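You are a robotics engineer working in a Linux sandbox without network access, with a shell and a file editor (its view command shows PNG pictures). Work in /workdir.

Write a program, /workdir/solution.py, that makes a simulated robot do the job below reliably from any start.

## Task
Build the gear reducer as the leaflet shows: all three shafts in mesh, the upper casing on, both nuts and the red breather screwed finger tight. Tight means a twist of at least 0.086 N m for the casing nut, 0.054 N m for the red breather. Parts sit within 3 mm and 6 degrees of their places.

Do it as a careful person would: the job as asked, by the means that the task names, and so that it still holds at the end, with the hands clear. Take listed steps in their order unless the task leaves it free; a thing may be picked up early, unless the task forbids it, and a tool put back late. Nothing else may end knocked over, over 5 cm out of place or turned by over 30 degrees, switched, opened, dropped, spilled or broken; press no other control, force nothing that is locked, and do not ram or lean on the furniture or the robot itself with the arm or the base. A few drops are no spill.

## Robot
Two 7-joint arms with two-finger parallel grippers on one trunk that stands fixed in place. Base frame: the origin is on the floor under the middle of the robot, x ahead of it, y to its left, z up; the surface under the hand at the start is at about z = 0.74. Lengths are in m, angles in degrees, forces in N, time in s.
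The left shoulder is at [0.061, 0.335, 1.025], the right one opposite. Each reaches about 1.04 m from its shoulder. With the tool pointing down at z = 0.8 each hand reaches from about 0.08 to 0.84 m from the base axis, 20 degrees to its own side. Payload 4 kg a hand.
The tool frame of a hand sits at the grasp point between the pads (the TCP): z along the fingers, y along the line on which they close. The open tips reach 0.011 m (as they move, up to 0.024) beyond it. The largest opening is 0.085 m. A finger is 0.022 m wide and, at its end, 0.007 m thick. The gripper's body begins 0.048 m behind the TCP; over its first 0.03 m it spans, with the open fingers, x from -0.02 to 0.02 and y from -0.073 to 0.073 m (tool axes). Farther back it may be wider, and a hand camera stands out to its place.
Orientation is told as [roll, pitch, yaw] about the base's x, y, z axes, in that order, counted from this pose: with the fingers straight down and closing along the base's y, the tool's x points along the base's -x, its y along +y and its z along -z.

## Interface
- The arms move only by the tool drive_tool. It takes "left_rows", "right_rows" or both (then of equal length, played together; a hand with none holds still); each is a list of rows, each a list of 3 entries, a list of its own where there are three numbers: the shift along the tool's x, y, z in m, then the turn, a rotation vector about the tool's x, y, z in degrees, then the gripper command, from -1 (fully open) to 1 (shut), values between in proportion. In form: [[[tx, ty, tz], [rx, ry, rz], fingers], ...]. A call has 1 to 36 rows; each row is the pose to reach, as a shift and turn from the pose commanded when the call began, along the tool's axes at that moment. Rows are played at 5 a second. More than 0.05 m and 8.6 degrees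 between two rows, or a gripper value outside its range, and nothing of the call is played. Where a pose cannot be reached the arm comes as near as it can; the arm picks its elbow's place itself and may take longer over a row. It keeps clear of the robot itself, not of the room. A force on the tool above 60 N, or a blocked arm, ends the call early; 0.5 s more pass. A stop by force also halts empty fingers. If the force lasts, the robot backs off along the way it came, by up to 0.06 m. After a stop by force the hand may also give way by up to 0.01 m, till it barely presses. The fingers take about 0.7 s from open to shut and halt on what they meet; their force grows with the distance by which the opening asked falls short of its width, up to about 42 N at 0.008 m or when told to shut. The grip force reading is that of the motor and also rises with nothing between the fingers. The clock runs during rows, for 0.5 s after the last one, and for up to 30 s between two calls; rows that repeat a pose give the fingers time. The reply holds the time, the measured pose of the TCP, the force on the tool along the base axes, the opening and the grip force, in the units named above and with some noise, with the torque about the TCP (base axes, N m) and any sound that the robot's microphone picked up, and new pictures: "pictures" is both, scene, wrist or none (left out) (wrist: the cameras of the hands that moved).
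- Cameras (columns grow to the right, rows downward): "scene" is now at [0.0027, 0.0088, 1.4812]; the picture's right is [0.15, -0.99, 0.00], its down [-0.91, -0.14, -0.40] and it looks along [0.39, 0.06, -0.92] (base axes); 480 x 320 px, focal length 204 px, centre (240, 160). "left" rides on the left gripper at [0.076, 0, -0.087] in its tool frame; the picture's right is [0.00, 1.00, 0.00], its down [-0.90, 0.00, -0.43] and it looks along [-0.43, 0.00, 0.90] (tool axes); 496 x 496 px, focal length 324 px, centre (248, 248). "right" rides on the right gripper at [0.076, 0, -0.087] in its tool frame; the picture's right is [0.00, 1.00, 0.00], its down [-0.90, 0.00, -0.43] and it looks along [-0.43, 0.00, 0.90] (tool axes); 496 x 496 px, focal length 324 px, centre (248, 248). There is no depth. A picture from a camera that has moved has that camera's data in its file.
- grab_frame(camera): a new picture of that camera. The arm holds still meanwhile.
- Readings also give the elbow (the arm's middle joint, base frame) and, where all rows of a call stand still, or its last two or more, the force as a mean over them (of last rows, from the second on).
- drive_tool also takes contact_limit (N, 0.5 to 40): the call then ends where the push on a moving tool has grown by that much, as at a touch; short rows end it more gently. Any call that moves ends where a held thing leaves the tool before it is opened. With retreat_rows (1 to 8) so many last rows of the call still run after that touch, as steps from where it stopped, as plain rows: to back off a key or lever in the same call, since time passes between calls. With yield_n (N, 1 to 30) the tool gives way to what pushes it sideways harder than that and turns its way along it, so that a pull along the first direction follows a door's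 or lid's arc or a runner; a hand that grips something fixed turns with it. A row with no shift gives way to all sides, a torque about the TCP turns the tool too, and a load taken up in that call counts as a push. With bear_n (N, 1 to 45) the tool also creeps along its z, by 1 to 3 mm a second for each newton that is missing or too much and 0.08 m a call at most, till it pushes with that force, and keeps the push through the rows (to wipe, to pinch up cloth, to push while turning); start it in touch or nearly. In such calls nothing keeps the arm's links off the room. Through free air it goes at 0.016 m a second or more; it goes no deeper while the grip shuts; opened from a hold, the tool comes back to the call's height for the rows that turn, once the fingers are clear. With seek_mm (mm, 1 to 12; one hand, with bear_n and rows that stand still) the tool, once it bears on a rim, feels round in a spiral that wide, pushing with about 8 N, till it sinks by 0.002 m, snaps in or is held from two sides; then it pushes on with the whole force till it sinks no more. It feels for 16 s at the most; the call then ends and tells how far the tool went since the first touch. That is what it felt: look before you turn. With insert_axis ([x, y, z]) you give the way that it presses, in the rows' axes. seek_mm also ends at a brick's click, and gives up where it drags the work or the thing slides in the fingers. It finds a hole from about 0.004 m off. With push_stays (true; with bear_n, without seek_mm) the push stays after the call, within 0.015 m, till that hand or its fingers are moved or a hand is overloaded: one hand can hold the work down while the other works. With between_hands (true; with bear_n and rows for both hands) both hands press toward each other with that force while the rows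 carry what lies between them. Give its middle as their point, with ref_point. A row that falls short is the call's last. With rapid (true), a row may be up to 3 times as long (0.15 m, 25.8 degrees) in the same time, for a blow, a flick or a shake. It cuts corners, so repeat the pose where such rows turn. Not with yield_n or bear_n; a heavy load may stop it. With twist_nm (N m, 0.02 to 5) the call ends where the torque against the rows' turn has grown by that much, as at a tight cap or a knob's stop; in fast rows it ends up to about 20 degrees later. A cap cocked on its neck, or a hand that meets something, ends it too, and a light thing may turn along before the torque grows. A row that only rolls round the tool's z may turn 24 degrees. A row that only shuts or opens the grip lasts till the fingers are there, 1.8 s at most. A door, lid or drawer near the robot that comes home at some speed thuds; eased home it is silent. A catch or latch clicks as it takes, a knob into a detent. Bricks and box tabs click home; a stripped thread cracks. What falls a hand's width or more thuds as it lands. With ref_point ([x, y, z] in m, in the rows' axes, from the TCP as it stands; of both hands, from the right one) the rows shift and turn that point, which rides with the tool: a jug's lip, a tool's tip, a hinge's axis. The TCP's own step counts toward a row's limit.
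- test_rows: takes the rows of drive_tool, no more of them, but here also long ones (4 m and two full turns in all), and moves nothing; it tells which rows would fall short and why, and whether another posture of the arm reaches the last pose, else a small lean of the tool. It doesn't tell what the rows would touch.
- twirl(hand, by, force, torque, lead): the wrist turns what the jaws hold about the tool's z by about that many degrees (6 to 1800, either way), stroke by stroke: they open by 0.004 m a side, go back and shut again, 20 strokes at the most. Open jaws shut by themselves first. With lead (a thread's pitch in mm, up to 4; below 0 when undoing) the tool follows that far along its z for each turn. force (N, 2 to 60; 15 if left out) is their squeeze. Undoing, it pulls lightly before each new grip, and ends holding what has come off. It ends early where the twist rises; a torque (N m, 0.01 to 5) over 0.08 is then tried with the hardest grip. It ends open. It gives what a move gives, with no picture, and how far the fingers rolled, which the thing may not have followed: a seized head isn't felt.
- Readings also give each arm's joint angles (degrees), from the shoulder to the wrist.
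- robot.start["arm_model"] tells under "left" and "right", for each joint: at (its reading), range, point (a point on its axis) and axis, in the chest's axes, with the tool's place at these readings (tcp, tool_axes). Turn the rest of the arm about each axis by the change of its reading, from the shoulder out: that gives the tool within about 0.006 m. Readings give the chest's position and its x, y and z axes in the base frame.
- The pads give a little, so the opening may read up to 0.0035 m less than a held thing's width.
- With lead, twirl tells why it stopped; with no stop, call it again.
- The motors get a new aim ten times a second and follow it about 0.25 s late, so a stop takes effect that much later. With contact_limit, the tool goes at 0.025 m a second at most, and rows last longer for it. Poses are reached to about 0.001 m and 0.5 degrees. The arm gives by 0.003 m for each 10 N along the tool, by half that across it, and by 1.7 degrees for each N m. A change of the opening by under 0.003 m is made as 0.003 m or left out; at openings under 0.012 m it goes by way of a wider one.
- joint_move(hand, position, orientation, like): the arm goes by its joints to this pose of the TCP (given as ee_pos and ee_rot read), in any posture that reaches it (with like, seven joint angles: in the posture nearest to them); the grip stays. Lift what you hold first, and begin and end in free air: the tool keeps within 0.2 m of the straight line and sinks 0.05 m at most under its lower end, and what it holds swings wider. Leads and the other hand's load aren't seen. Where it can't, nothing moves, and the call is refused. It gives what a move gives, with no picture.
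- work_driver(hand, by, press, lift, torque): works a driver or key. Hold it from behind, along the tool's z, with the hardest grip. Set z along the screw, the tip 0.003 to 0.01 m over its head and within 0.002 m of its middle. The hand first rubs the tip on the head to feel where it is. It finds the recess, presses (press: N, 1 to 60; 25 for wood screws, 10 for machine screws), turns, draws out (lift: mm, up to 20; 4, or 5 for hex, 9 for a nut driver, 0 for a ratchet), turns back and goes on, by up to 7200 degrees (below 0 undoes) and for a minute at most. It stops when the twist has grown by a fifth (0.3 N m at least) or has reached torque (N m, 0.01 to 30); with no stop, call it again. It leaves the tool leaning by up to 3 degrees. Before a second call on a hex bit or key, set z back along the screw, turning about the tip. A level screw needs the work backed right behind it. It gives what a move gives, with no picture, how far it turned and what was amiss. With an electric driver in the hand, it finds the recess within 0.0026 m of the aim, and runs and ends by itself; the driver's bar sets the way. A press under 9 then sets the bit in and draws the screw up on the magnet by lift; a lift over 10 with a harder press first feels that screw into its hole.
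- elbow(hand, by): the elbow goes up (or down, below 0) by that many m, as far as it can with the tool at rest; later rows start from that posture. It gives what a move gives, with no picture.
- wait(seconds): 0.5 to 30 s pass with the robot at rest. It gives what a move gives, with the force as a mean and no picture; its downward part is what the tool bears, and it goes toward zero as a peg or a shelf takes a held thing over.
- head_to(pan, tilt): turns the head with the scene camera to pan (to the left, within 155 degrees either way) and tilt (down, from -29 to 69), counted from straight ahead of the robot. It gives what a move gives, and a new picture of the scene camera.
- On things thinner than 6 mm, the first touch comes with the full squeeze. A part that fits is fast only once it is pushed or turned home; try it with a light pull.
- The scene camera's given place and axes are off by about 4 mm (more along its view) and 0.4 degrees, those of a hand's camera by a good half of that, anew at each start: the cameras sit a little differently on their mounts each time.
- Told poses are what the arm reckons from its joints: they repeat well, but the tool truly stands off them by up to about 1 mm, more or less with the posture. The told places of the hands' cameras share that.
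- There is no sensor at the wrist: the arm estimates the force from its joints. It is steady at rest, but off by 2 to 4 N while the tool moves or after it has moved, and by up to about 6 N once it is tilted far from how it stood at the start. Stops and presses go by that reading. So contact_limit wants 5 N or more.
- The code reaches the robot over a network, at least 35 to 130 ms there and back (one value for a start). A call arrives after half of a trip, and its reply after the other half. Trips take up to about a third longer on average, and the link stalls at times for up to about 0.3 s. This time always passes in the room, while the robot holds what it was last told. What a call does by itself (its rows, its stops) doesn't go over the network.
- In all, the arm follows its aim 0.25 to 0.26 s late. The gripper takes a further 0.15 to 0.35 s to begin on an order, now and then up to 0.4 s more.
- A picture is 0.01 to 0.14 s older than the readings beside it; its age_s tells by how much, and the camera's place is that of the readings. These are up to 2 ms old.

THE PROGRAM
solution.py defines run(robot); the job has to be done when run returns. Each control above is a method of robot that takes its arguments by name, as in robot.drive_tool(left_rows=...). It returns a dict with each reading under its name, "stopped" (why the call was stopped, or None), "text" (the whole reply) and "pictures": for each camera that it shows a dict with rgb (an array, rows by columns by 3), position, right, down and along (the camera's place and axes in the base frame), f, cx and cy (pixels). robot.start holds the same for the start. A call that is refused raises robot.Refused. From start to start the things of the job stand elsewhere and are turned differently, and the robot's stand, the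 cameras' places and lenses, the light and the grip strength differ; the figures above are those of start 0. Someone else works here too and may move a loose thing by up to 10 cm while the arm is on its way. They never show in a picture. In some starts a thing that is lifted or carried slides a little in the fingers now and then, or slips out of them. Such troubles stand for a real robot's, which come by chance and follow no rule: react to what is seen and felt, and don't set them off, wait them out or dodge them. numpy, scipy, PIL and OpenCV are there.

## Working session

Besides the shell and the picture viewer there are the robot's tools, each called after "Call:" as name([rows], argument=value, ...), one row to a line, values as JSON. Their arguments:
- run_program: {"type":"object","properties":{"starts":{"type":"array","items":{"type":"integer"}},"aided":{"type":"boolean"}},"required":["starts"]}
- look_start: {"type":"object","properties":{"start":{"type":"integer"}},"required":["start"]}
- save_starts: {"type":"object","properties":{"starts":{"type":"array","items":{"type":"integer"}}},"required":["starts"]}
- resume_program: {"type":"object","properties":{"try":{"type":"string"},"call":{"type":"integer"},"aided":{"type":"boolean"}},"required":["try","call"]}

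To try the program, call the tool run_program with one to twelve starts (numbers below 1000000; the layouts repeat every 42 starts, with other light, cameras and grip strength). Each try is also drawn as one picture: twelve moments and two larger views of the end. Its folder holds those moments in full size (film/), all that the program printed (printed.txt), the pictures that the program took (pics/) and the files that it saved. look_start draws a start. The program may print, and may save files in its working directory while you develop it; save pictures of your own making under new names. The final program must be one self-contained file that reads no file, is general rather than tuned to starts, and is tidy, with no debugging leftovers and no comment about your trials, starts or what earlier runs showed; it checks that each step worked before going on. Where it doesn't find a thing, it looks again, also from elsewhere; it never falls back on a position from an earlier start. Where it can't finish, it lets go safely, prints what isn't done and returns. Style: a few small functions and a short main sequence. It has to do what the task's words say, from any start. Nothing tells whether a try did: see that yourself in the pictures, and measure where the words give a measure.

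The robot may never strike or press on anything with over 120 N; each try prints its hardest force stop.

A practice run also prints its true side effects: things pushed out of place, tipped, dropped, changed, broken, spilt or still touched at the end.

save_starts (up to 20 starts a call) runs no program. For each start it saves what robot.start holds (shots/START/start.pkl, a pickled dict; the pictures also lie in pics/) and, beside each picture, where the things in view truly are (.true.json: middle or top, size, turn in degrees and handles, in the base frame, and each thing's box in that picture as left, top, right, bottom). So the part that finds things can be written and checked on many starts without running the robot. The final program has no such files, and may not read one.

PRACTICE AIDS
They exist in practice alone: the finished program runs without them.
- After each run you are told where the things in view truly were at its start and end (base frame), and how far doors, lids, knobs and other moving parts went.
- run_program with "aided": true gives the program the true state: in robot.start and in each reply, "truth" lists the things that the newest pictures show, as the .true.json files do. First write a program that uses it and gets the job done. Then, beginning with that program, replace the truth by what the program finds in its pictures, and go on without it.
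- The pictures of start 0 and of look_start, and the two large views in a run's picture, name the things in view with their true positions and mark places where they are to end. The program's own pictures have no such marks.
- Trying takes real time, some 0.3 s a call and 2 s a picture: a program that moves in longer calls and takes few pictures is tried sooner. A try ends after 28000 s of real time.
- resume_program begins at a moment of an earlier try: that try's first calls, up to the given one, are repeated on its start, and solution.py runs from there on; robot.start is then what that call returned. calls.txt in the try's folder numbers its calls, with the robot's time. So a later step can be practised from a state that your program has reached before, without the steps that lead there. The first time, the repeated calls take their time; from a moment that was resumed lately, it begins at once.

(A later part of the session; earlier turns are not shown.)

```bash
cd /workdir && cat src/a_geom.py src/b_shape.py src/c_parts.py
```

```text
"""Builds the gear reducer: three shafts, the upper casing, two nuts and the breather."""
import functools
import itertools
from contextlib import suppress
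from dataclasses import dataclass, field

import cv2
import numpy as np
from scipy.linalg import block_diag
from scipy.ndimage import binary_fill_holes, maximum_filter1d
from scipy.spatial import ConvexHull
from scipy.spatial.transform import Rotation

MM = 0.001
DEG = np.pi / 180
BENCH = 0.74
X, Y, Z = np.eye(3)
DOWN = np.diag([-1.0, 1.0, -1.0])
norm = np.linalg.norm


# ---------------------------------------------------------------- poses

def unit(v):
    return np.asarray(v, float) / max(norm(v), 1e-12)


def rot(vector):
    return Rotation.from_rotvec(vector).as_matrix()


def rotvec(matrix):
    return Rotation.from_matrix(np.array(matrix)).as_rotvec()


def wrap(angle, period=2 * np.pi):
    return (angle + period / 2) % period - period / 2


def pose(p=(0, 0, 0), R=np.eye(3)):
    T = np.eye(4)
    T[:3, :3], T[:3, 3] = R, p
    return T


def inv(T):
    return pose(-T[:3, :3].T @ T[:3, 3], T[:3, :3].T)


def place(T, points):
    return np.asarray(points, float) @ T[:3, :3].T + T[:3, 3]


def shifted(T, by):
    return pose(T[:3, 3] + by, T[:3, :3])


def turned(T, by, about=None):
    """T turned by a rotation vector in the outer axes, about a point (its own origin if none)."""
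    about = T[:3, 3] if about is None else about
    return pose(about + rot(by) @ (T[:3, 3] - about), rot(by) @ T[:3, :3])


def swing(a, b):
    """The least rotation vector that takes direction a to direction b."""
    cross = np.cross(a, b)
    return unit(cross) * np.arctan2(norm(cross), np.dot(a, b))


def frame(y, z):
    """Axes with this y, and z as near to the given one as it can be."""
    x = unit(np.cross(y, z))
    return np.column_stack([x, unit(y), np.cross(x, unit(y))])


def nudged(T, step):
    return pose(T[:3, 3] + step[:3], rot(step[3:6]) @ T[:3, :3])


def difference(A, B):
    """The step, a shift and a rotation vector, that nudges B to A."""
    return np.r_[A[:3, 3] - B[:3, 3], rotvec(A[:3, :3] @ B[:3, :3].T)]


def levelled(T):
    """T with its z pointing straight up, or down if that is nearer."""
    return turned(T, swing(T[:3, 2], Z * np.sign(T[2, 2])))


def gap(A, B):
    """Distance and angle between two poses."""
    return norm(A[:3, 3] - B[:3, 3]), norm(rotvec(A[:3, :3].T @ B[:3, :3]))


# ---------------------------------------------------------------- shapes

def box(xs, ys, zs):
    return np.array(list(itertools.product(xs, ys, zs)), float)


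def ring(radius, z, x=0.0, y=0.0, sides=32, phase=0.0):
    a = np.arange(sides) * 2 * np.pi / sides + phase
    return np.column_stack([x + radius * np.cos(a), y + radius * np.sin(a), np.full(sides, z)])


def drum(radius, zs, x=0.0, y=0.0, sides=32):
    return np.vstack([ring(radius, z, x, y, sides) for z in zs])


def slab(outline, ys):
    """An outline in x and z, drawn out along y."""
    return np.array([(x, y, z) for x, z in outline for y in ys], float)


class Shape:
    """A thing made of convex solids, each a colour and its corners in mm, and of rims drawn on it.

    A rim is a ring of points on a face with the sign of that face's normal along z.
    """

    def __init__(self, solids, rims=(), step=1.5 * MM):
        self.colours = [colour for colour, _ in solids]
        self.corners = [np.asarray(points) * MM for _, points in solids]
        hulls = [ConvexHull(points) for points in self.corners]
        planes = [np.unique(hull.equations.round(7), axis=0) for hull in hulls]
        self.planes = np.vstack(planes)
        self.first = np.cumsum([0] + [len(p) for p in planes[:-1]])
        self.middles = np.array([points.mean(0) for points in self.corners])
        lines = [(*line, k) for k, hull in enumerate(hulls) for line in self._creases(hull)]
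        lines += [(a * MM, b * MM, side * Z, side * Z, -1)
                  for points, side in rims for a, b in zip(points, np.roll(points, 1, 0))]
        rows = []
        for a, b, n1, n2, k in lines:
            count = max(1, round(norm(b - a) / step))
            rows += [(*(a + (b - a) * (i + 0.5) / count), *unit(b - a), *n1, *n2, k) for i in range(count)]
        rows = np.array(rows)
        inside = self.depths(rows[:, :3]) < 0.05 * MM
        inside[np.arange(len(rows)), rows[:, 12].astype(int)] = False
        rows = rows[~inside.any(1) | (rows[:, 12] < 0)]
        self.points, self.tangents, self.n1, self.n2 = np.split(rows[:, :12], 4, axis=1)
        bend = np.sum(self.n1 * self.n2, 1)
        self.sharp = (bend < np.cos(25 * DEG)) | (rows[:, 12] < 0)
        self.radius, self.low, self.high = norm(self.points, axis=1).max(), self.points.min(0), self.points.max(0)

    @staticmethod
    def _creases(hull):
        for i, neighbours in enumerate(hull.neighbors):
            for k, j in enumerate(neighbours):
                n1, n2 = hull.equations[i, :3], hull.equations[j, :3]
                if j > i and n1 @ n2 < 0.99999:
                    yield *hull.points[np.delete(hull.simplices[i], k)], n1, n2

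    def depths(self, points):
        """How far each point is outside each solid (below 0: inside)."""
        return np.maximum.reduceat(points @ self.planes[:, :3].T + self.planes[:, 3], self.first, axis=1)

    def distances(self, points, reach):
        """How far each point is outside the shape (below 0: inside); points beyond this reach count as that far."""
        result = np.full(len(points), reach)
        near = np.all((points > self.low - reach) & (points < self.high + reach), axis=1)
        if near.any():
            result[near] = np.minimum(self.depths(points[near]).min(1), reach)
        return result

    def near_line(self, eye, points):
        """Whether a line from the eye to any of the points passes through the sphere round this shape."""
        rays = points - eye
        t = np.clip(-rays @ eye / np.sum(rays ** 2, 1), 0, 1)
        return norm(eye + rays * t[:, None], axis=1).min() < self.radius

    def hides(self, eye, points, grown):
        """Which points this shape, grown by that much, hides from the eye."""
        a = (self.planes[:, :3] @ eye + self.planes[:, 3] - grown).astype(np.float32)
        b = (points @ self.planes[:, :3].T + self.planes[:, 3] - grown).astype(np.float32)
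        t = a / np.where(a == b, 1e-12, a - b)
        enter = np.where(a > 0, np.where(b > 0, 2, t), 0)
        leave = np.where((a <= 0) & (b > 0), t, 1)
        return (np.maximum.reduceat(enter, self.first, 1) < np.minimum.reduceat(leave, self.first, 1)).any(1)

    def edges(self, eye):
        """Indices of the edge points that show from the eye."""
        front1 = np.sum((eye - self.points) * self.n1, 1) > 0
        front2 = np.sum((eye - self.points) * self.n2, 1) > 0
        index = np.flatnonzero((front1 != front2) | (self.sharp & front1))
        return index[~self.hides(eye, self.points[index], -0.15 * MM)]



# ---------------------------------------------------------------- the parts (mm)

STUDS = (100, -100)
SEATS = (37, -8, -53)
SPLIT, STUD_TOP, BOSS, VENT_X, VENT_Z = 54, 31, 22, 14, 47.8
BOTH = (-1, 1)


def lower_casing():
    """Origin in the split plane, midway between the studs; x towards the output end."""
    solids = [("steel", box((-134, 134), (-59.8, 59.8), (-53, -43.4))),
              ("green", box((-96, 91.3), (-44, 44), (-52.9, -38.4)))]
    solids += [("green", box(xs, (-19.2, 19.2), (-38.4, 0))) for xs in ((-82, -76.4), (73, 79))]
    seats = sorted(SEATS)
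    walls = [-82, *[x + s * 13.5 for x in seats for s in BOTH], 79]
    lips = [-72, *[x + s * 8 for x in seats for s in BOTH], 56]
    for s in BOTH:
        solids += [("green", box((s * 114.9, -82 if s < 0 else 79), (-14.8, 14.8), (-10.6, 0))),
                   ("steel", drum(4.6, (0, STUD_TOP), s * STUDS[0])),
                   ("green", box((-82, 79), (s * 19.2, s * 28.3), (-38.4, -12)))]
        solids += [("steel", drum(4.2, (-38.4, -35), x, s * 38, 12)) for x in (-85, 82.2)]
        solids += [("steel", drum(radius, zs, x, s * 48.1, sides)) for x in (-123.2, 123.2)
                   for radius, zs, sides in ((8.1, (-43.4, -42.5), 16), (7, (-42.5, -37), 6))]
        for i in range(0, 8, 2):
            a, b = walls[i:i + 2]
            outline = [(a, 0), (b, 0), (min(b + 9, 79), -12), (max(a - 9, -82), -12)]
            solids += [("green", slab(outline, (s * 19.2, s * 28.3))),
                       ("green", box(lips[i:i + 2], (s * 29.8, s * 32.3), (-7, 0.4)))]
    return Shape(solids, step=3 * MM)


def upper_casing():
    """Origin and axes as those of the lower casing, once it is on."""
    hood = [(x + r * np.cos(a), r * np.sin(a) + 1.1 * (0 < a < 3))
            for x, r in ((-55, 24.5), (-8.9, 38.75), (37.7, 38.75)) for a in np.linspace(0, np.pi, 17)]
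    sides = [(-71.4, 0), (-71.4, 13.4), (-66.4, 18.4), (50.2, 18.4), (55.2, 13.4), (55.2, 0)]
    solids = [slab(hood, (-23.75, 23.75)), slab(sides, (-33, 33)), drum(10.4, (30, VENT_Z), VENT_X),
              np.vstack([drum(13.9, (0, 7.5), x) for x in STUDS]), *[drum(11.8, (7.5, BOSS), x) for x in STUDS]]
    holes = [ring(5.7, BOSS, x) for x in STUDS] + [ring(5.7, VENT_Z, VENT_X)]
    return Shape([("green", s) for s in solids], [(hole, 1) for hole in holes], step=2 * MM)


def gear(colour, teeth, side, phase=0.0):
    zs, pitch = (2.1 * side, 15.9 * side), 1.25 * teeth
    flank = ((pitch - 3.6, 2.2 if teeth > 12 else 1.8), (pitch - 0.4, 1.9), (pitch + 2.25, 0.65))
    tooth = np.array([(x, s * y, z) for x, y in flank for s in BOTH for z in zs])
    turns = np.arange(teeth) * 2 * np.pi / teeth + phase
    return [(colour, drum(pitch - 3.15, zs, sides=24))] + [(colour, tooth @ rot(Z * a).T) for a in turns]


def shaft(gears, end=None):
    """Origin midway between the bearings, z along the axis, the long end towards -z."""
    solids = [drum(12.85, (s * 20.4, s * 27.7)) for s in BOTH] + [drum(7, (-20.4, 20.4), sides=24)]
    solids += [drum(4.8, (-27.7, -end), sides=24)] if end else []
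    seals = [(ring(r, s * 27.7), s) for s in BOTH for r in (7, 10.5)]
    return Shape([("steel", s) for s in solids] + gears, seals)


def breather():
    """Origin under the hexagon, z towards the cap, x towards a flat."""
    return Shape([("red", drum(4.45, (-7, 0))), ("red", drum(10.9, (0, 8.8), sides=6)[:, [1, 0, 2]]),
                  ("steel", drum(6, (8.8, 11.85))),
                  ("red", np.vstack([drum(9.85, (11.85, 16)), ring(6.65, 18.85)]))], step=MM)


def nut():
    """Origin in the middle, x towards a flat; made of wedges round the bore."""
    def wedge(middle):
        return [(r * np.cos(a), r * np.sin(a), z) for a in (middle + np.array([-7.5, 0, 7.5])) * DEG
                for r in (5.6, 8.1 / np.cos(wrap(a, 60 * DEG))) for z in (-4.8, 4.8)]

    return Shape([("steel", wedge(middle)) for middle in range(0, 360, 15)], step=MM)


def tip_reach(width):
    """How far the finger tips reach beyond the TCP at an opening, both in m."""
    return np.sqrt(0.0575 ** 2 - (width / 2 - 0.0055) ** 2) - 0.033


@functools.cache
def hand_shape(width, wrist=False):
    """The gripper at an opening in whole mm, with or without the wrist and its camera, in the tool's axes."""
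    y, t = width / 2, tip_reach(width * MM) / MM
    solids = [box((-20, 20), (-38, 38), (-78, -48)), drum(44, (-150, -78), sides=12)]
    if wrist:
        solids += [drum(48, (-350, -150), sides=12), box((40, 80), (-45, 45), (-160, -120)),
                   slab(((40, -120), (40, -100), (88, -80), (95, -120)), (-22, 22))]
    for s in BOTH:
        pad = [(k * x, z) for k in BOTH for x, z in ((11, t - 37.5), (11, t - 3), (8, t))]
        solids += [slab(pad, (s * y, s * (y + 7.5))),
                   box((-7.5, 7.5), (s * (y + 7.5), s * (y + 14)), (t - 40, t - 5))]
        for half, ends in ((19.5, ((y + 7.5, t - 44), (12.7, -77))), (13.5, ((y + 25, t - 51), (y + 7.5, t - 44))),
                           (13.5, ((y + 25, t - 51), (62, -85), (31, -85)))):
            solids += [np.vstack([drum(7, (-half, half), s * a, b, sides=8)[:, [2, 0, 1]] for a, b in ends])]
    return Shape([("black", s) for s in solids], step=4 * MM)


LOWER, UPPER, BREATHER, NUT = lower_casing(), upper_casing(), breather(), nut()
OUTPUT, PINION = shaft(gear("gold", 24, 1), 58), shaft(gear("steel", 12, 1), 55.8)
COUNTER = shaft(gear("steel", 24, 1) + gear("steel", 12, -1, -7.5 * DEG))
BLOCK = Shape([("white", box((-25, 25), (-22, 22), (-11.5, 0)))], [(ring(5.6, 0), 1)])
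REST = Shape([("wood", box((-105, 105), (-34, 34), (0, 4)))]
             + [("wood", box((-105, 105), (s * 19.5, s * 28.5), (4, 36))) for s in BOTH], step=3 * MM)
LEAFLET = Shape([("white", np.vstack([box((-210, 210), (-96.5, 96.5), (0,)), box((-210, 210), (0,), (265,))]))],
                step=6 * MM)
```

```bash
cd /workdir && cat src/d_sight.py src/e_find.py
```

```text
# ---------------------------------------------------------------- fitting shapes to pictures

FREE, LEVEL = (20, 20, 20, 30, 30, 30), (20, 20, 20, 0.05, 0.05, 30)


def ramp(x, nought, one):
    return np.clip((x - nought) / (one - nought), 0, 1)


def camera_pose(picture):
    u, _, vt = np.linalg.svd(np.column_stack([picture["right"], picture["down"], picture["along"]]))
    return pose(picture["position"], u @ vt)


class View:
    """A picture with the pose of its camera, and the things (shape, pose) known to be in the way."""

    def __init__(self, picture, told, mount=np.eye(4), blockers=()):
        self.told, self.mount, self.blockers = told, mount, list(blockers)
        self.rgb, self.f = picture["rgb"], picture["f"]
        self.centre = np.array([picture["cx"], picture["cy"]]) - 0.5
        self.size = np.array(self.rgb.shape[1::-1])

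    @property
    def T(self):
        return self.told @ self.mount

    @property
    def eye(self):
        return self.T[:3, 3]

    def pixels(self, points):
        q = place(inv(self.T), points)
        return q[..., :2] / np.maximum(q[..., 2:], MM) * self.f + self.centre

    def on_plane(self, pixels, z):
        rays = np.insert((np.asarray(pixels) - self.centre) / self.f, 2, 1, axis=-1) @ self.T[:3, :3].T
        return self.eye + rays * (z - self.eye[2]) / np.minimum(rays[..., 2:], -0.01)

    def shows(self, points, others=()):
        """Which points lie in the picture with nothing in front of them."""
        uv = self.pixels(points)
        free = np.all((uv > 3) & (uv < self.size - 4), axis=1)
        for shape, T in [*self.blockers, *others]:
            if free.any() and shape.near_line(place(inv(T), self.eye), place(inv(T), points[free])):
                free[free] = ~shape.hides(place(inv(T), self.eye), place(inv(T), points[free]), 0.2 * MM)
        return free

    def covered(self, bodies, colours=None, grown=3):
        """The mask of the pixels that these (shape, pose) cover, or their solids of some colours."""
        mask = np.zeros(self.rgb.shape[:2], np.uint8)
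        for shape, T in bodies:
            for colour, corners in zip(shape.colours, shape.corners):
                points = place(T, corners)
                points = points[(points - self.eye) @ self.T[:3, 2] > 0.01]
                if len(points) > 2 and (colours is None or colour in colours):
                    cv2.fillConvexPoly(mask, cv2.convexHull(self.pixels(points).round().astype(np.int32)), 1)
        return cv2.dilate(mask, np.ones((2 * grown + 1,) * 2, np.uint8)) > 0

    def within(self, zone):
        """The mask of the pixels that look at a zone of the bench, given by two corners."""
        spots = self.on_plane(np.dstack(np.meshgrid(*map(np.arange, self.size))), BENCH)[..., :2]
        return np.all((spots > zone[0]) & (spots < zone[1]), axis=2)

    def colours(self):
        """For each colour, how much each pixel has it (0 to 1), judged against the bench."""
        logs = np.log(cv2.GaussianBlur(self.rgb.astype(np.float32), (0, 0), 1.0) + 8)
        bench = self.within([(0.25, -0.58), (0.69, 0.58)]) & ~self.covered(self.blockers)
        r, g, b = cv2.split(logs - np.median(logs[bench] if bench.any() else logs.reshape(-1, 3), axis=0))
        green, warm, light = g - (r + b) / 2, ramp(r - b, 0.3, 0.5), (r + g + b) / 3
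        grey = ramp(green, -0.02, -0.055) * (1 - warm)
        glint = ramp(abs(light - cv2.medianBlur(light, 5)) + abs(light - cv2.blur(light, (9, 9))), 0.1, 0.25)
        bright = np.maximum(ramp(light, -0.4, -0.1) * ramp(r - b, -0.02, 0.05), ramp(light, 0.15, 0.3))
        shares = {"green": ramp(green, 0.05, 0.12) * ramp(r - b, 0.3, 0.1), "gold": warm * ramp(green, 0.06, 0.13),
                  "wood": warm * ramp(abs(green), 0.16, 0.08), "red": warm * ramp(green, -0.15, -0.3),
                  "white": grey * bright, "steel": np.maximum(grey, glint * (1 - warm) * ramp(green, 0.08, 0.03))}
        return {colour: share.astype(np.float16) for colour, share in shares.items()}

    def slopes(self):
        """How brightness and hue change along the columns and the rows, in 32nds; raised where it is dark."""
        r, g, b = cv2.split(cv2.GaussianBlur(self.rgb.astype(np.float32), (0, 0), 0.7))
        channels = np.dstack([(r + g + b) / 3, 2 * g - r - b, r - b])
        gain = np.clip(200 / (cv2.GaussianBlur(channels[..., 0], (0, 0), 6) + 30), 1, 3)
        return [(cv2.Scharr(channels, -1, i, 1 - i) * gain[..., None]).astype(np.int16) for i in (1, 0)]

    def edges_of(self, shape, T, others=()):
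        index = shape.edges(place(inv(T), self.eye))
        return index[self.shows(place(T, shape.points[index]), others)]

    def match(self, points, tangents, sigma):
        """For each edge point: the nearest edge's offset, its weight, and how the point's shift changes it."""
        uv = self.pixels(points)
        along = self.pixels(points + tangents * 0.1 * MM) - uv
        n = along[:, ::-1] * (1, -1) / np.maximum(norm(along, axis=1, keepdims=True), 1e-9)
        steps = np.arange(-np.ceil(2.5 * sigma) - 1, np.ceil(2.5 * sigma) + 2)
        grid = (uv[:, None] + steps[:, None] * n[:, None]).astype(np.float32)
        gx, gy = [cv2.remap(g, grid, None, cv2.INTER_LINEAR) / 32 for g in self.slopes]
        across = norm(gx * n[:, 0, None, None] + gy * n[:, 1, None, None], axis=2)
        parallel = (across ** 2 / (np.sum(gx ** 2 + gy ** 2, 2) + 1e-6))[:, 1:-1]
        low, mid, high = across[:, :-2], across[:, 1:-1], across[:, 2:]
        offset = steps[1:-1] + np.clip(0.5 * (low - high) / np.minimum(low - 2 * mid + high, -1e-6), -0.5, 0.5)
        weight = (mid >= low) * (mid > high) * mid ** 2 / (mid ** 2 + 36) * parallel ** 3
        weight = weight * np.exp(-0.5 * (offset / sigma) ** 2)
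        best = np.arange(len(uv)), weight.argmax(1)
        q = place(inv(self.T), points)
        rate = np.column_stack([n, -np.sum(n * q[:, :2], 1) / q[:, 2]]) * self.f / q[:, 2:] @ self.T[:3, :3].T
        return offset[best], weight[best], rate

    def edge_support(self, shape, T, others):
        """How well the picture has the shape's edges, in the direction in which it has them least (0 to 1)."""
        index = self.edges_of(shape, T, others)
        if len(index) <= 10:
            return 0
        _, weight, rate = self.match(place(T, shape.points[index]), shape.tangents[index] @ T[:3, :3].T, 1.2)
        shares = (rate @ self.T[:3, :3] @ ring(1, 0, sides=8).T) ** 4
        return np.min(weight @ shares / shares.sum(0))

    def colour_support(self, shape, T):
        """How well the picture has each of the shape's colours where only that one would show (0 to 1)."""
        masks = {colour: self.covered([(shape, T)], {colour}, 0) for colour in set(shape.colours)}
        masks = {colour: mask & (sum(masks.values()) == 1) for colour, mask in masks.items()}
        return np.mean([self.colours[colour][mask].mean() for colour, mask in masks.items() if mask.sum() > 30] or 0)


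def stiffness(slack, axes=np.eye(3)):
    """The pull that keeps a pose within this slack (three mm, three degrees) along these axes."""
    both = np.kron(np.eye(2), axes)
    return both @ np.diag((np.array(slack) * np.repeat((MM, DEG), 3)) ** -2.0) @ both.T


def refine(shape, T, views, slack=FREE, sigmas=(4, 3, 2, 1.5, 1, 1), others=(), axes=np.eye(3)):
    """The pose near T at which the shape's edges lie on those of the pictures, and how well in each (0 to 1)."""
    start, seen_at, pull = T, None, stiffness(slack, axes)
    for sigma in sigmas:
        if seen_at is None or np.any(np.array(gap(T, seen_at)) > (1.5 * MM, 2 * DEG)):
            seen_at, indices = T, [view.edges_of(shape, T, others) for view in views]
        H, b = pull.copy(), -pull @ difference(T, start)
        scores = np.zeros(len(views))
        for k, (view, index) in enumerate(zip(views, indices)):
            if len(index) > 10:
                points = place(T, shape.points[index])
                offset, weight, rate = view.match(points, shape.tangents[index] @ T[:3, :3].T, sigma)
                J = np.hstack([rate, np.cross(points - T[:3, 3], rate)])
                H += (J.T * weight) @ J / sigma ** 2
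                b += (J.T * weight) @ offset / sigma ** 2
                scores[k] = weight.mean()
        T = nudged(T, np.linalg.solve(H, b))
    return T, scores


def fit_mounts(groups, T):
    """From each camera's views of the lower casing: the score, the casing's pose, and each camera's true seat."""
    seats, T = np.zeros((len(groups), 6)), levelled(pose((*T[:2, 3], BENCH + SPLIT * MM), T[:3, :3]))
    for sigma in (6, 6, 5, 4, 4, 3, 3, 2, 2, 1.5, 1, 1, 1):
        H = block_diag(stiffness((100, 100, 0.001, 0.001, 0.001, 30)), *[stiffness((5, 5, 5, 1, 1, 1))] * len(seats))
        b, weights = np.zeros(len(H)), []
        for k, view in [(k, view) for k, views in enumerate(groups) for view in views]:
            view.mount = nudged(np.eye(4), seats[k])
            index = view.edges_of(LOWER, T)
            if len(index) < 30:
                continue
            points, R = place(T, LOWER.points[index]), view.T[:3, :3]
            offset, weight, rate = view.match(points, LOWER.tangents[index] @ T[:3, :3].T, sigma)
            J = np.zeros((len(index), len(H)))
            J[:, :6] = np.hstack([rate, np.cross(points - T[:3, 3], rate)])
            J[:, 6 * k + 6:6 * k + 12] = -np.hstack([rate @ R, np.cross(points - view.eye, rate) @ R])
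            H += (J.T * weight) @ J / sigma ** 2
            b += (J.T * weight) @ offset / sigma ** 2
            weights.extend(weight)
        step = np.linalg.solve(H, b).reshape(-1, 6)
        T, seats = nudged(T, step[0]), seats + step[1:]
    return np.mean(weights or 0), T, [nudged(np.eye(4), seat) for seat in seats]

# ---------------------------------------------------------------- finding things

SEEN, LIKE = 0.3, 0.2
REACH = np.array([(0.12, -0.7), (0.87, 0.7)])


@dataclass(eq=False)
class Part:
    """A thing on the bench. period: the turn after which it looks the same. rests: the ways in which it may lie."""
    name: str
    shape: Shape
    period: float = 0.0
    rests: tuple = ((0, 0),)
    T: np.ndarray = None
    handled: bool = False
    fitted: bool = False
    misses: list = field(default_factory=list)

    def trust(self, T):
        """Falls each time that a close look near this pose has not shown the part."""
        return 0.6 ** sum(gap(T, U)[0] < 0.03 for U in self.misses)


def ranked(results):
    return sorted(results, key=lambda result: -result[0])


def over_bench(shape, T):
    return place(T, shape.points)[:, 2].min() - BENCH


def clearance(body, obstacles, floor=BENCH):
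    """How far a (shape, pose) keeps from the obstacles and from the floor, up to 25 mm."""
    shape, T = body
    points = place(T, shape.points)
    least = points[:, 2].min() - floor
    for other, U in obstacles:
        least = min(least, other.distances(place(inv(U), points), 0.025).min(),
                    shape.distances(place(inv(T) @ U, other.points), 0.025).min())
    return least


def lying(shape, tilt, lift=0, roll=0):
    """The pose of a shape that lies so many mm over the bench, turned about its y and x by so many degrees."""
    R = rot(Y * tilt * DEG) @ rot(X * roll * DEG)
    return pose(Z * (BENCH + lift * MM - (shape.points @ R[2]).min()), R)


def two_planes(shown, could):
    return (np.dstack([shown * could, could]) * 255).astype(np.uint8)


def evidence(view, colour, known, zone):
    """A picture of two planes: where the colour shows, and where it could."""
    shown = view.colours[colour]
    alike = view.covered(known, {colour, "white", "steel"})
    could = ~view.covered(view.blockers, grown=6) & (~view.covered(known) | ((shown > 0.5) & ~alike))
    return two_planes(shown, could & view.within(zone))


def level_grid(zone, cell):
    return np.dstack(np.meshgrid(*[np.arange(low, high, cell) for low, high in zone.T]))


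def from_above(views, pictures, grid, z, doubt=0.05):
    """For each point of a level grid, the mean of the pictures that could show it."""
    corners = np.array([(0, 0), (100, 0), (0, 100), (100, 100)], np.float32)
    total = 0
    for view, picture in zip(views, pictures):
        pixels = view.centre + corners - 50
        cells = (view.on_plane(pixels, z)[:, :2] - grid[0, 0]) / (grid[1, 1] - grid[0, 0])
        warp = cv2.getPerspectiveTransform(pixels.astype(np.float32), cells.astype(np.float32))
        total += cv2.warpPerspective(picture, warp, grid.shape[1::-1]) / np.float32(255)
    return total[..., 0] / (total[..., 1] + doubt)


def bare_bench(views):
    """A level grid, and the mask of its points that are bare bench."""
    grid = level_grid(REACH, 0.01)
    pictures = [two_planes(1 - np.max(list(view.colours.values()), axis=0), ~view.covered(view.blockers, grown=6))
                for view in views]
    labels = cv2.connectedComponents((from_above(views, pictures, grid, BENCH) > 0.74).astype(np.uint8), connectivity=4)[1]
    return grid, labels == np.bincount(labels[labels > 0], minlength=1).argmax()


def stencils(shape, T, heights, cell):
    """For each colour and height a filter: plus within the shape, minus in a band round its outline."""
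    steps = np.arange(-int(shape.radius / cell) - 4, int(shape.radius / cell) + 5) * cell
    points = np.stack(np.meshgrid(heights, steps, steps, indexing="ij")[::-1], axis=-1)
    depths = np.array([shape.depths(place(inv(T), row)) for row in points.reshape(-1, len(steps), 3)])
    inside = depths.min(2).reshape(points.shape[:3]) < cell / 4
    colours = np.array(shape.colours)[depths.argmin(2)].reshape(inside.shape)
    away = cv2.distanceTransform((~binary_fill_holes(inside.any(0))).astype(np.uint8), cv2.DIST_L2, 3)
    band = (away > 1) & (away < 4)
    shares = {colour: (inside & (colours == colour)) / inside.sum() for colour in set(shape.colours)}
    return {(colour, z): (plus - band / band.sum() * plus.sum()).astype(np.float32)
            for colour, layers in shares.items() for z, plus in zip(heights, layers) if plus.any()}


def guesses(part, views, known):
    """(promise, pose) for the ways of resting on the bench in which the part's shape best fills its colours."""
    shape, found = part.shape, []
    cell = np.clip(shape.radius / 16, 1.5 * MM, 8 * MM)
    grid, bare = bare_bench(views)
    zone = np.percentile(grid[bare], (1, 99), axis=0)
    grid = level_grid(zone, cell)
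    pictures = {colour: [evidence(view, colour, known, zone) for view in views] for colour in set(shape.colours)}
    for rest in [lying(shape, *rest) for rest in part.rests]:
        zs = place(rest, shape.points)[:, 2]
        heights = zs.min() + min(np.ptp(zs), 0.08) * np.array([0.1, 0.3, 0.5, 0.7, 0.9])
        layers = {(colour, z): from_above(views, pictures[colour], grid, z) ** 3
                  for colour in pictures for z in heights}
        turns = np.arange(0, 360, 10 if shape.radius > 0.1 else 15) if abs(rest[2, 2]) < 0.99 or not part.period else [0]
        for T in [turned(rest, Z * turn * DEG) for turn in turns]:
            fill = sum(cv2.filter2D(layers[key], -1, stencil, borderType=cv2.BORDER_CONSTANT)
                       for key, stencil in stencils(shape, T, heights, cell).items())
            peaks = (fill > 0.12) & (fill == cv2.dilate(fill, np.ones((9, 9))))
            found += [(value, shifted(T, (*spot, 0))) for value, spot in zip(fill[peaks], grid[peaks])]
    places = []
    for fill, T in ranked(found)[:1000]:
        here = next((here for here in places if gap(T, here[0][1])[0] < shape.radius), None)
        if here is None:
            places.append([(fill, T)])
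        elif len(here) < 6 and all(gap(T, U)[1] > 25 * DEG for _, U in here):
            here.append((fill, T))
    return [(fill ** 1.5, T) for here in places[:5] for fill, T in here if fill > 0.5 * places[0][0][0]]


def strange_edges(view, known):
    """For eight level directions, a picture of two planes: edges that run that way, and where none is expected."""
    expected = np.zeros(view.rgb.shape[:2], np.uint8)
    for shape, T in known:
        others = [thing for thing in known if thing[1] is not T]
        columns, rows = view.pixels(place(T, shape.points[view.edges_of(shape, T, others)])).round().astype(int).T
        expected[rows, columns] = 1
    could = ~view.covered(view.blockers, grown=6)
    strange = cv2.dilate(expected, np.ones((5, 5))) == 0
    gx, gy = [g / np.float32(32) for g in view.slopes]
    for turn in np.arange(8) * np.pi / 8:
        along = unit((rot(Z * turn) @ X @ view.T[:3, :2]).astype(np.float32))
        across = np.sum((gx * along[1] - gy * along[0]) ** 2, 2)
        clear = across / (across + 36) * (across / (np.sum(gx ** 2 + gy ** 2, 2) + 1e-6)) ** 3
        yield two_planes(cv2.dilate(clear * (0.3 + 0.7 * strange), np.ones((5, 5))), could)


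def tumbled_guesses(part, views, known, middle):
    """The poses, any way up, at which the part's edges best meet strange edges in the space round the casing."""
    shape = part.shape
    cell, reach = np.clip(shape.radius / 22, 2 * MM, 5 * MM), np.array([0.06, 0.134]) + 1.6 * shape.radius
    grid, heights = level_grid(middle[:2] + np.outer(BOTH, reach), cell), np.arange(BENCH, BENCH + 0.14, cell)
    views = sorted(views, key=lambda view: norm(view.eye - middle))[:8]
    pictures = zip(*[strange_edges(view, known) for view in views])
    space = np.array([[from_above(views, planes, grid, z, 1) for z in heights] for planes in pictures])
    for k, z in enumerate(heights):
        points = np.insert(grid, 2, z, axis=2).reshape(-1, 3)
        for other, T in known:
            space[:, k, other.distances(place(inv(T), points), cell).reshape(grid.shape[:2]) < -cell / 2] = -0.5
    corner, found = np.r_[grid[0, 0], BENCH], []
    rolls = [0] if part.period else (0, 20, -20, 45, -45, 90, -90, 180)
    for tilt, roll in itertools.product(range(0, 181, 12) if part.period else (0, 12, -12, 24, -24), rolls):
        R = rot(Y * tilt * DEG) @ rot(X * roll * DEG)
        index = shape.edges(R.T @ Z)
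        index = index[abs(shape.tangents[index] @ R[2]) < 0.7]
        index = index[::len(index) // 60 + 1]
        for R in [rot(Z * turn * DEG) @ R for turn in range(0, 360, 10 if shape.radius > 0.02 else 20)]:
            points, tangents = shape.points[index] @ R.T, shape.tangents[index] @ R.T
            low = np.r_[points.min(0)[:2], (shape.points @ R[2]).min()]
            cells = ((points - low) / cell).round().astype(int)
            ways = (np.arctan2(tangents[:, 1], tangents[:, 0]) / (np.pi / 8)).round().astype(int) % 8
            nx, ny, nz = space.shape[:0:-1] - cells.max(0)
            if nz > 0:
                total = np.zeros((nz, ny, nx), np.float32)
                for way, (i, j, k) in zip(ways, cells):
                    total += space[way, k:k + nz, j:j + ny, i:i + nx]
                best = np.unravel_index(total.argmax(), total.shape)
                found.append((total[best] / len(index), pose(corner + np.multiply(best[::-1], cell) - low, R)))
    chosen = []
    for _, T in ranked(found):
        if len(chosen) < 20 and not any(gap(T, U)[0] < 3 * cell and gap(T, U)[1] < 25 * DEG for U in chosen):
            chosen.append(T)
    return [(1, T) for T in chosen]


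def lock_on(part, T, views, slack=FREE, **options):
    """refine, tried from several turns of the part about its axis."""
    spins = np.arange(0, part.period, 5 * DEG if part.period < 1 else 20 * DEG) if part.period else [0]
    tries = [refine(part.shape, T @ pose(R=rot(Z * spin)), views, slack, **options) for spin in spins]
    return max(tries, key=lambda result: result[1].mean())


def clearest(views, shape, T, known):
    """The three views, at most, that show the shape best."""
    points = place(T, shape.points[::max(1, len(shape.points) // 60)])
    shares = np.array([view.shows(points, known).mean() for view in views])
    order = np.argsort([norm(view.eye - T[:3, 3]) for view in views] / np.maximum(shares, 0.01) ** 2)
    return [views[k] for k in order[:3] if shares[k] > max(0.6 * shares.max(), 0.25)]


def likeness(shape, T, views, known):
    """How well the shape at this pose accounts for the edges and the colours that the views show (0 to 1)."""
    near = clearest(views, shape, T, known)
    solid = [(other, U) for other, U in known if not {shape, other} & {UPPER, REST, BLOCK}]
    if not near or clearance((shape, T), solid) < -3 * MM - 0.05 * shape.radius:
        return 0
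    total = sum(view.edge_support(shape, T, known) * view.colour_support(shape, T) ** 0.5 for view in near)
    return total / max(len(near), 1.6)


def best_of(part, guessed, views, known, slack=FREE):
    """Of these (promise, pose), fitted to the views, the pose that is the most like the part, after its score."""
    tries, results = [], [(0, 0, None)]
    for promise, T in guessed:
        near = clearest(views, part.shape, T, known)
        if near:
            T = refine(part.shape, T, near, slack, (8, 6, 4, 3, 2), known)[0]
            tries.append((promise * part.trust(T) * likeness(part.shape, T, views, known), promise, T, near))
    for _, promise, T, near in ranked(tries)[:4]:
        T = lock_on(part, T, near, slack, others=known)[0]
        score = likeness(part.shape, T, views, known)
        score *= (score > LIKE) * part.trust(T)
        results.append((promise * score, score, T))
    return ranked(results)[0][1:]


def find(part, views, known, casing=None):
    """The pose of a part that lies somewhere on the bench, or anyhow round the casing if that is given; or None."""
    slack = LEVEL if len(part.rests) == 1 else (20, 20, 6, 30, 30, 30)
    results = [best_of(part, guesses(part, views, known), views, known, slack)]
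    if casing is not None:
        results.append(best_of(part, tumbled_guesses(part, views, known, casing[:3, 3]), views, known))
    note('likeness', part.name, [round(float(r[0]), 2) for r in results])
    return ranked(results)[0][1]


def bare_spots(views):
    """Points of the bench with nothing near them."""
    grid, bare = bare_bench(views)
    roomy = cv2.blur(bare.astype(np.float32), (11, 11), borderType=cv2.BORDER_CONSTANT) > 0.9
    return np.insert(grid[::3, ::3][roomy[::3, ::3]], 2, BENCH, axis=1)


def find_leaflet(view):
    """The pose of the leaflet's stand whose outline holds the most white, or None."""
    worth = view.colours["white"] - 0.3

    def value(x, y, yaw):
        T = pose((x, y, BENCH), rot(Z * yaw * DEG))
        return worth[view.covered([(LEAFLET, T)], grown=0)].sum(), T

    best, steps = (0.85, 0, 90), np.array([0.04, 0.08, 8])
    for reach in (6, 2, 2, 2):
        best = max((best + steps * k for k in itertools.product(range(-reach, reach + 1), repeat=3)),
                   key=lambda spot: value(*spot)[0])
        steps /= 2.5
    total, T = value(*best)
    return T if total > 300 else None
```

```bash
cd /workdir && cat dev/slips.py dev/hooks.py; ls runs; for r in 023 026 027; do python3 dev/slips.py $r; done
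```

```text
import glob,re,sys
# where did slips happen and where was the part found
for f in sorted(glob.glob('/workdir/runs/0[12]*/log.txt')):
    run=f.split('/')[-2]
    if int(run[:3])<int(sys.argv[1]): continue
    L=open(f).read().split('\n'); step=''
    for i,l in enumerate(L):
        if l.startswith('# STEP'): step=' '.join(l.split()[3:])
        if 'STOP' in l and 'left the tool' in l:
            p=re.search(r' p\[([^]]*)\]',l).group(1); w=re.search(r' w([\d.]+)',l).group(1)
            found=next((m for m in L[i:] if m.startswith('# find '+step) or m.startswith('# settle '+step)),'')
            q=re.search(r'\] \[([^]]*)\] z\[([^]]*)\]|[a-z] \[([^]]*)\] z\[([^]]*)\]',found)
            if q:
                g=[x for x in q.groups() if x]; a=[float(x) for x in p.split()]; b=[float(x) for x in g[0].split(',')]
                print(run,step,'tcp',[round(x) for x in a],'found',[round(x) for x in b],'d',round(((a[0]-b[0])**2+(a[1]-b[1])**2)**.5),'zz',g[1].split(',')[2])
            else: print(run,step,'tcp',p,'NOT FOUND')

import pickle, time, os
LOG = {'n': 0, 'calls': 0, 'step': 0, 'skip': 0}
def _f(v, k=1e3, d=1): return np.round(np.asarray(v) * k, d).tolist()
def note(*a):
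    with open('log.txt', 'a') as f: print('#', *a, file=f)
def _p(T): return 'None' if T is None else f"{_f(T[:3,3])} z{_f(T[:3,2],1,3)} x{_f(T[:3,0],1,3)}"
class _Proxy:
    def __init__(s, r): s.r = r; s.start = r.start; s.Refused = r.Refused
    def __getattr__(s, name):
        fn = getattr(s.r, name)
        def w(**k):
            LOG['calls'] += 1; LOG['last'] = name + ' ' + ' '.join(f'{a}={len(b) if a.endswith("rows") else b}' for a, b in k.items() if a not in ('like', 'position', 'orientation')).replace('left_rows=', '').replace('right_rows=', '')
            r = fn(**k)
            if name == 'test_rows' and 'every' not in r['text']: note('test', r['text'][:130])
            if name == 'head_to':
                pickle.dump(dict(pic=r['pictures']['scene'], truth=r.get('truth')), open(f"s{LOG['calls']:03d}.pkl", 'wb'))
            return r
        return w
_pic = Arm.picture
def _picture(self):
    v = _pic(self); LOG['n'] += 1; v.n = LOG['n']
    pickle.dump(dict(pic={k: x for k, x in self.reply['pictures'][self.side].items()}, tool=self.T, lens=self.lens, mount=self.mount, w=self.width, side=self.side, truth=self.reply.get('truth'),
                     parts=[p.T for p in _parts(LOG['job'])], load=self.load and (self.load.part.name, self.load.held)), open(f"v{v.n:03d}.pkl", 'wb'))
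    note('view', v.n)
    return v
Arm.picture = _picture
_read = Arm.read
def _rd(self, reply):
    _read(self, reply)
    with open('log.txt', 'a') as f:
        print(f"{LOG['calls']} {reply['clock']:.1f} {self.side[0]} {LOG.get('last','').replace('drive_tool','D')} p{_f(self.T[:3,3])} r{reply[self.side+'_ee_rot']} F{self.force.tolist()} M{reply[self.side+'_wrist_torque']} w{self.width*1e3:.1f} g{reply[self.side+'_grip_force']} q{_f(self.joints,1/DEG,0)} {('STOP ' + reply['stopped'][:200]) if reply.get('stopped') else ''} {reply.get('fingers rolled', '')} {' '.join(l for l in reply['text'].split(chr(10)) if 'sound' in l or 'heard' in l or 'short' in l)}".replace(', ', ' '), file=f)
Arm.read = _rd
def _trace(name, show):
    fn = globals()[name]
    def w(*a, **k):
        t = time.process_time()
        try: r = fn(*a, **k)
        except Failed as e:
            note(name, 'FAILED', e); raise
        note(name, show(r, *a, **k), f'[{time.process_time()-t:.1f}s]'); return r
    globals()[name] = w
def _parts(job): return [job.leaflet, job.lower, *job.loose]
def _name(shape): return next((k for k, v in globals().items() if v is shape and k.isupper()), '?')
_refine = refine
def refine(shape, T, views, *a, **k):
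    r = _refine(shape, T, views, *a, **k)
    import sys
    by = sys._getframe(1).f_code.co_name
    if by not in ('find', 'lock_on', 'best_of', '<listcomp>'):
        note('check_load' if by == 'fit' else by, _name(shape), f"v{[getattr(v,'n',0) for v in views][:6]} {_p(r[0])} moved {_f(r[0][:3,3]-T[:3,3])} {_f(rotvec(r[0][:3,:3]@T[:3,:3].T),1/DEG)} s{_f(r[1][:6],1,2)}")
    return r
_lock = lock_on
def lock_on(part, T, views, *a, **k):
    r = _lock(part, T, views, *a, **k)
    import sys
    by = sys._getframe(1).f_code.co_name
    if by not in ('find', 'best_of', '<listcomp>'):
        note('settle' if by == 'fit' else by, part.name, f"v{[getattr(v,'n',0) for v in views]} {_p(r[0])} moved {_f(r[0][:3,3]-T[:3,3])} s{_f(r[1],1,2)}")
    return r
_trace('find', lambda r, part, *a: f"{part.name} {_p(r)}")
_trace('find_leaflet', lambda r, *a: _p(r))
_trace('relay', lambda r, job, part, *a: part.name)
_trace('fit_mounts', lambda r, *a: f"{[_f(m[:3,3],d=2)+_f(rotvec(m[:3,:3]),1/DEG,2) for m in r[2]]} {_p(r[1])} s{r[0]:.2f}")
_trace('carry', lambda r, *a: '')
_best = best_plan
def best_plan(job, part, *a, **k):
    r = _best(job, part, *a, **k)
    import sys
    if sys._getframe(1).f_code.co_name in ('fetch', 'screw_on') or r:
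        note('plan', f"{part.name} " + (f"{r[0].side} grip {_p(r[1].T)} to {_p(r[2])}" if r else 'none'))
    return r
_Job = Job
def Job(robot):
    if not globals().get('RESUME'):
        job = LOG['job'] = _Job(robot); LOG['start'] = robot.start
        return job
    st = pickle.load(open(RESUME, 'rb'))
    robot.start = LOG['start'] = st['start']
    job = LOG['job'] = _Job(robot); LOG['step'] = st['step']; LOG['again'] = st['again']; LOG['calls'] = st['calls']; LOG['n'] = st['n']
    for p, (T, f) in zip(_parts(job), st['parts']): p.T, p.fitted = T, f
    for p, h in zip(_parts(job), st.get('handled', [])): p.handled = h
    job.tried = st.get('tried', [])
    job.spots, job.surveys = st['spots'], st['surveys']
    now = robot.wait(seconds=0.5)
    for a, (m, o, l) in zip(job.arms, st['arms']):
        a.mount, a.opening = m, o; a.read(now)
        if l: a.load = Load(_parts(job)[l[0]], l[1], Grip(l[2], l[3]))
    return job
_attempt = attempt
def attempt(job, step, part, again):
    LOG['step'] += 1
    if globals().get('STOP') and STOP(job): raise SystemExit
    note('STEP', LOG['step'], part.name)
    t = time.process_time(); r = _attempt(job, step, part, again or LOG.pop('again', False))
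    note('DONE' if r else 'ENDED', LOG['step'], 'call', LOG['calls'], f'cpu {time.process_time()-t:.0f}')
    pickle.dump(dict(start=LOG['start'], step=LOG['step'], calls=LOG['calls'], n=LOG['n'], parts=[(p.T, p.fitted) for p in _parts(job)], spots=job.spots, handled=[p.handled for p in _parts(job)], tried=job.tried, surveys=job.surveys, again=not r,
                     arms=[(a.mount, a.opening, a.load and (_parts(job).index(a.load.part), a.load.held, a.load.grip.T, a.load.grip.width)) for a in job.arms]), open(f"state{LOG['step']}.pkl", 'wb'))
    return r
_run = run
def run(robot):
    try: _run(_Proxy(robot))
    except SystemExit: pass
    import resource; note('RSS', resource.getrusage(resource.RUSAGE_SELF).ru_maxrss // 1000)
002_start1
004_start0
005_start0
006_start0
007_start20
007_start3
007_start7
008_start0
009_start0
010_start0
011_start0
012_start0
012_start1
012_start2
012_start3
012_start4
012_start5
012_start6
012_start7
012_start8
012_start9
013_start10
013_start11
013_start12
013_start13
013_start14
013_start15
013_start16
013_start17
013_start18
013_start19
014_start20
014_start21
014_start22
014_start23
014_start24
014_start25
014_start26
014_start27
014_start28
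014_start29
015_start0
016_start1
016_start12
016_start25
016_start28
016_start3
016_start6
017_start11
017_start13
017_start19
017_start2
017_start3
017_start4
017_start5
017_start8
018_start42
018_start44
018_start46
018_start47
018_start49
018_start51
019_start0
020_start19
020_start3
020_start46
020_start49
020_start5
020_start6
021_start0
022_start0
023_start3
023_start43
023_start48
023_start5
023_start50
023_start52
024_start48
025_start48
026_start43
026_start48
026_start53
026_start54
026_start55
026_start56
027_start57
027_start58
027_start59
027_start60
027_start61
027_start62
023_start3 output shaft tcp [531, 21, 813] found [578, 143, 769] d 130 zz  0.415
023_start3 countershaft tcp [363, 46, 854] found [330, 8, 769] d 51 zz  1.0
023_start3 red breather tcp [546, -144, 787] found [550, -92, 749] d 52 zz  0.024
023_start48 casing nut tcp [458, 173, 781] found [454, 115, 745] d 58 zz  0.998
023_start48 casing nut tcp [545, 227, 860] found [534, 237, 745] d 14 zz  0.998
023_start50 red breather tcp [520, -313, 807] found [558, -344, 749] d 49 zz  0.08
024_start48 red breather tcp [500, -3, 823] found [504, 44, 749] d 47 zz  0.091
026_start48 pinion shaft tcp 608.3 374.5 836.2 NOT FOUND
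026_start53 casing nut tcp [434, 68, 799] found [438, 96, 745] d 29 zz  1.0
026_start54 countershaft tcp [579, -50, 865] found [580, -50, 794] d 1 zz  0.009
026_start54 pinion shaft tcp [580, 11, 883] found [540, -9, 796] d 45 zz  0.847
026_start54 pinion shaft tcp [480, -284, 796] found [374, -329, 757] d 115 zz  0.159
026_start54 pinion shaft tcp [377, -332, 796] found [373, -344, 757] d 13 zz  0.156
026_start54 casing nut tcp [494, -253, 780] found [503, -289, 746] d 37 zz  0.999
026_start54 casing nut tcp [496, -232, 790] found [501, -269, 745] d 37 zz  1.0
026_start54 red breather tcp [544, -367, 805] found [524, -459, 750] d 94 zz  0.042
026_start54 red breather tcp [544, -398, 801] found [546, -380, 752] d 17 zz  1.0
026_start56 countershaft tcp [572, 13, 816] found [569, 6, 766] d 8 zz  0.558
026_start56 upper casing tcp [524, -146, 848] found [534, -162, 741] d 19 zz  1.0
027_start57 countershaft tcp 491.0 88.5 870.8 NOT FOUND
027_start58 red breather tcp [390, -72, 838] found [389, -52, 750] d 20 zz  0.075
027_start58 red breather tcp [399, -48, 788] found [388, -54, 749] d 12 zz  0.07
027_start58 red breather tcp [435, -220, 801] found [392, -184, 750] d 56 zz  0.075
027_start59 output shaft tcp [710, -32, 812] found [719, -26, 771] d 11 zz  0.006
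027_start61 output shaft tcp [462, 62, 812] found [478, 204, 768] d 143 zz  0.41
027_start61 countershaft tcp [717, 311, 813] found [718, 319, 772] d 8 zz  0.011
027_start62 countershaft tcp [301, 11, 816] found [308, 0, 769] d 13 zz  -1.0
027_start62 countershaft tcp [488, 456, 812] found [501, 426, 766] d 34 zz  0.55
026_start48 pinion shaft tcp 608.3 374.5 836.2 NOT FOUND
026_start53 casing nut tcp [434, 68, 799] found [438, 96, 745] d 29 zz  1.0
026_start54 countershaft tcp [579, -50, 865] found [580, -50, 794] d 1 zz  0.009
026_start54 pinion shaft tcp [580, 11, 883] found [540, -9, 796] d 45 zz  0.847
026_start54 pinion shaft tcp [480, -284, 796] found [374, -329, 757] d 115 zz  0.159
026_start54 pinion shaft tcp [377, -332, 796] found [373, -344, 757] d 13 zz  0.156
026_start54 casing nut tcp [494, -253, 780] found [503, -289, 746] d 37 zz  0.999
026_start54 casing nut tcp [496, -232, 790] found [501, -269, 745] d 37 zz  1.0
026_start54 red breather tcp [544, -367, 805] found [524, -459, 750] d 94 zz  0.042
026_start54 red breather tcp [544, -398, 801] found [546, -380, 752] d 17 zz  1.0
026_start56 countershaft tcp [572, 13, 816] found [569, 6, 766] d 8 zz  0.558
026_start56 upper casing tcp [524, -146, 848] found [534, -162, 741] d 19 zz  1.0
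027_start57 countershaft tcp 491.0 88.5 870.8 NOT FOUND
027_start58 red breather tcp [390, -72, 838] found [389, -52, 750] d 20 zz  0.075
027_start58 red breather tcp [399, -48, 788] found [388, -54, 749] d 12 zz  0.07
027_start58 red breather tcp [435, -220, 801] found [392, -184, 750] d 56 zz  0.075
027_start59 output shaft tcp [710, -32, 812] found [719, -26, 771] d 11 zz  0.006
027_start61 output shaft tcp [462, 62, 812] found [478, 204, 768] d 143 zz  0.41
027_start61 countershaft tcp [717, 311, 813] found [718, 319, 772] d 8 zz  0.011
027_start62 countershaft tcp [301, 11, 816] found [308, 0, 769] d 13 zz  -1.0
027_start62 countershaft tcp [488, 456, 812] found [501, 426, 766] d 34 zz  0.55
027_start57 countershaft tcp 491.0 88.5 870.8 NOT FOUND
027_start58 red breather tcp [390, -72, 838] found [389, -52, 750] d 20 zz  0.075
027_start58 red breather tcp [399, -48, 788] found [388, -54, 749] d 12 zz  0.07
027_start58 red breather tcp [435, -220, 801] found [392, -184, 750] d 56 zz  0.075
027_start59 output shaft tcp [710, -32, 812] found [719, -26, 771] d 11 zz  0.006
027_start61 output shaft tcp [462, 62, 812] found [478, 204, 768] d 143 zz  0.41
027_start61 countershaft tcp [717, 311, 813] found [718, 319, 772] d 8 zz  0.011
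027_start62 countershaft tcp [301, 11, 816] found [308, 0, 769] d 13 zz  -1.0
027_start62 countershaft tcp [488, 456, 812] found [501, 426, 766] d 34 zz  0.55
```

```bash
cd /workdir && python3 dev/slips.py 012 | grep -i shaft; ls runs/027_start57 | grep -v pkl; cat runs/027_start57/printed.txt | head; python3 -c "import mujoco" ; nproc; free -g
```

```text
016_start1 seat_shaft ['countershaft', -8, -90] tcp 578.6 -100.5 881.1 NOT FOUND
016_start3 seat_shaft ['pinion shaft', -53, -90] tcp 429.0 29.0 888.1 NOT FOUND
017_start19 output shaft tcp [460, 85, 810] found [626, 401, 774] d 357 zz  0.112
018_start46 countershaft tcp [510, 15, 835] found [538, 11, 767] d 28 zz  0.557
018_start46 countershaft tcp [514, 34, 830] found [504, 35, 770] d 10 zz  0.287
020_start3 output shaft tcp [539, 34, 811] found [559, 25, 769] d 22 zz  0.416
020_start46 countershaft tcp [472, -15, 870] found [727, 66, 766] d 267 zz  0.548
020_start46 countershaft tcp [430, -53, 859] found [431, -50, 794] d 4 zz  0.011
020_start46 pinion shaft tcp [416, 237, 836] found [410, 259, 788] d 23 zz  0.165
020_start6 output shaft tcp [669, 134, 806] found [670, 153, 768] d 19 zz  0.419
020_start6 output shaft tcp [668, 135, 821] found [670, 153, 768] d 18 zz  0.419
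023_start3 output shaft tcp [531, 21, 813] found [578, 143, 769] d 130 zz  0.415
023_start3 countershaft tcp [363, 46, 854] found [330, 8, 769] d 51 zz  1.0
026_start48 pinion shaft tcp 608.3 374.5 836.2 NOT FOUND
026_start54 countershaft tcp [579, -50, 865] found [580, -50, 794] d 1 zz  0.009
026_start54 pinion shaft tcp [580, 11, 883] found [540, -9, 796] d 45 zz  0.847
026_start54 pinion shaft tcp [480, -284, 796] found [374, -329, 757] d 115 zz  0.159
026_start54 pinion shaft tcp [377, -332, 796] found [373, -344, 757] d 13 zz  0.156
026_start56 countershaft tcp [572, 13, 816] found [569, 6, 766] d 8 zz  0.558
027_start57 countershaft tcp 491.0 88.5 870.8 NOT FOUND
027_start59 output shaft tcp [710, -32, 812] found [719, -26, 771] d 11 zz  0.006
027_start61 output shaft tcp [462, 62, 812] found [478, 204, 768] d 143 zz  0.41
027_start61 countershaft tcp [717, 311, 813] found [718, 319, 772] d 8 zz  0.011
027_start62 countershaft tcp [301, 11, 816] found [308, 0, 769] d 13 zz  -1.0
027_start62 countershaft tcp [488, 456, 812] found [501, 426, 766] d 34 zz  0.55
calls.txt
film
film.png
log.txt
pics
printed.txt
solution.py
the left arm: stopped in row 12 (left hand): the held thing left the tool
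the countershaft was not found
the countershaft was not found
the countershaft was not found
the countershaft was not found
the countershaft was not found
the countershaft was not found
Not done: countershaft, pinion shaft, upper casing, casing nut, casing nut, red breather
2
               total        used        free      shared  buff/cache   available
Mem:               3           0           3           0           0           3
Swap:              0           0           0
```

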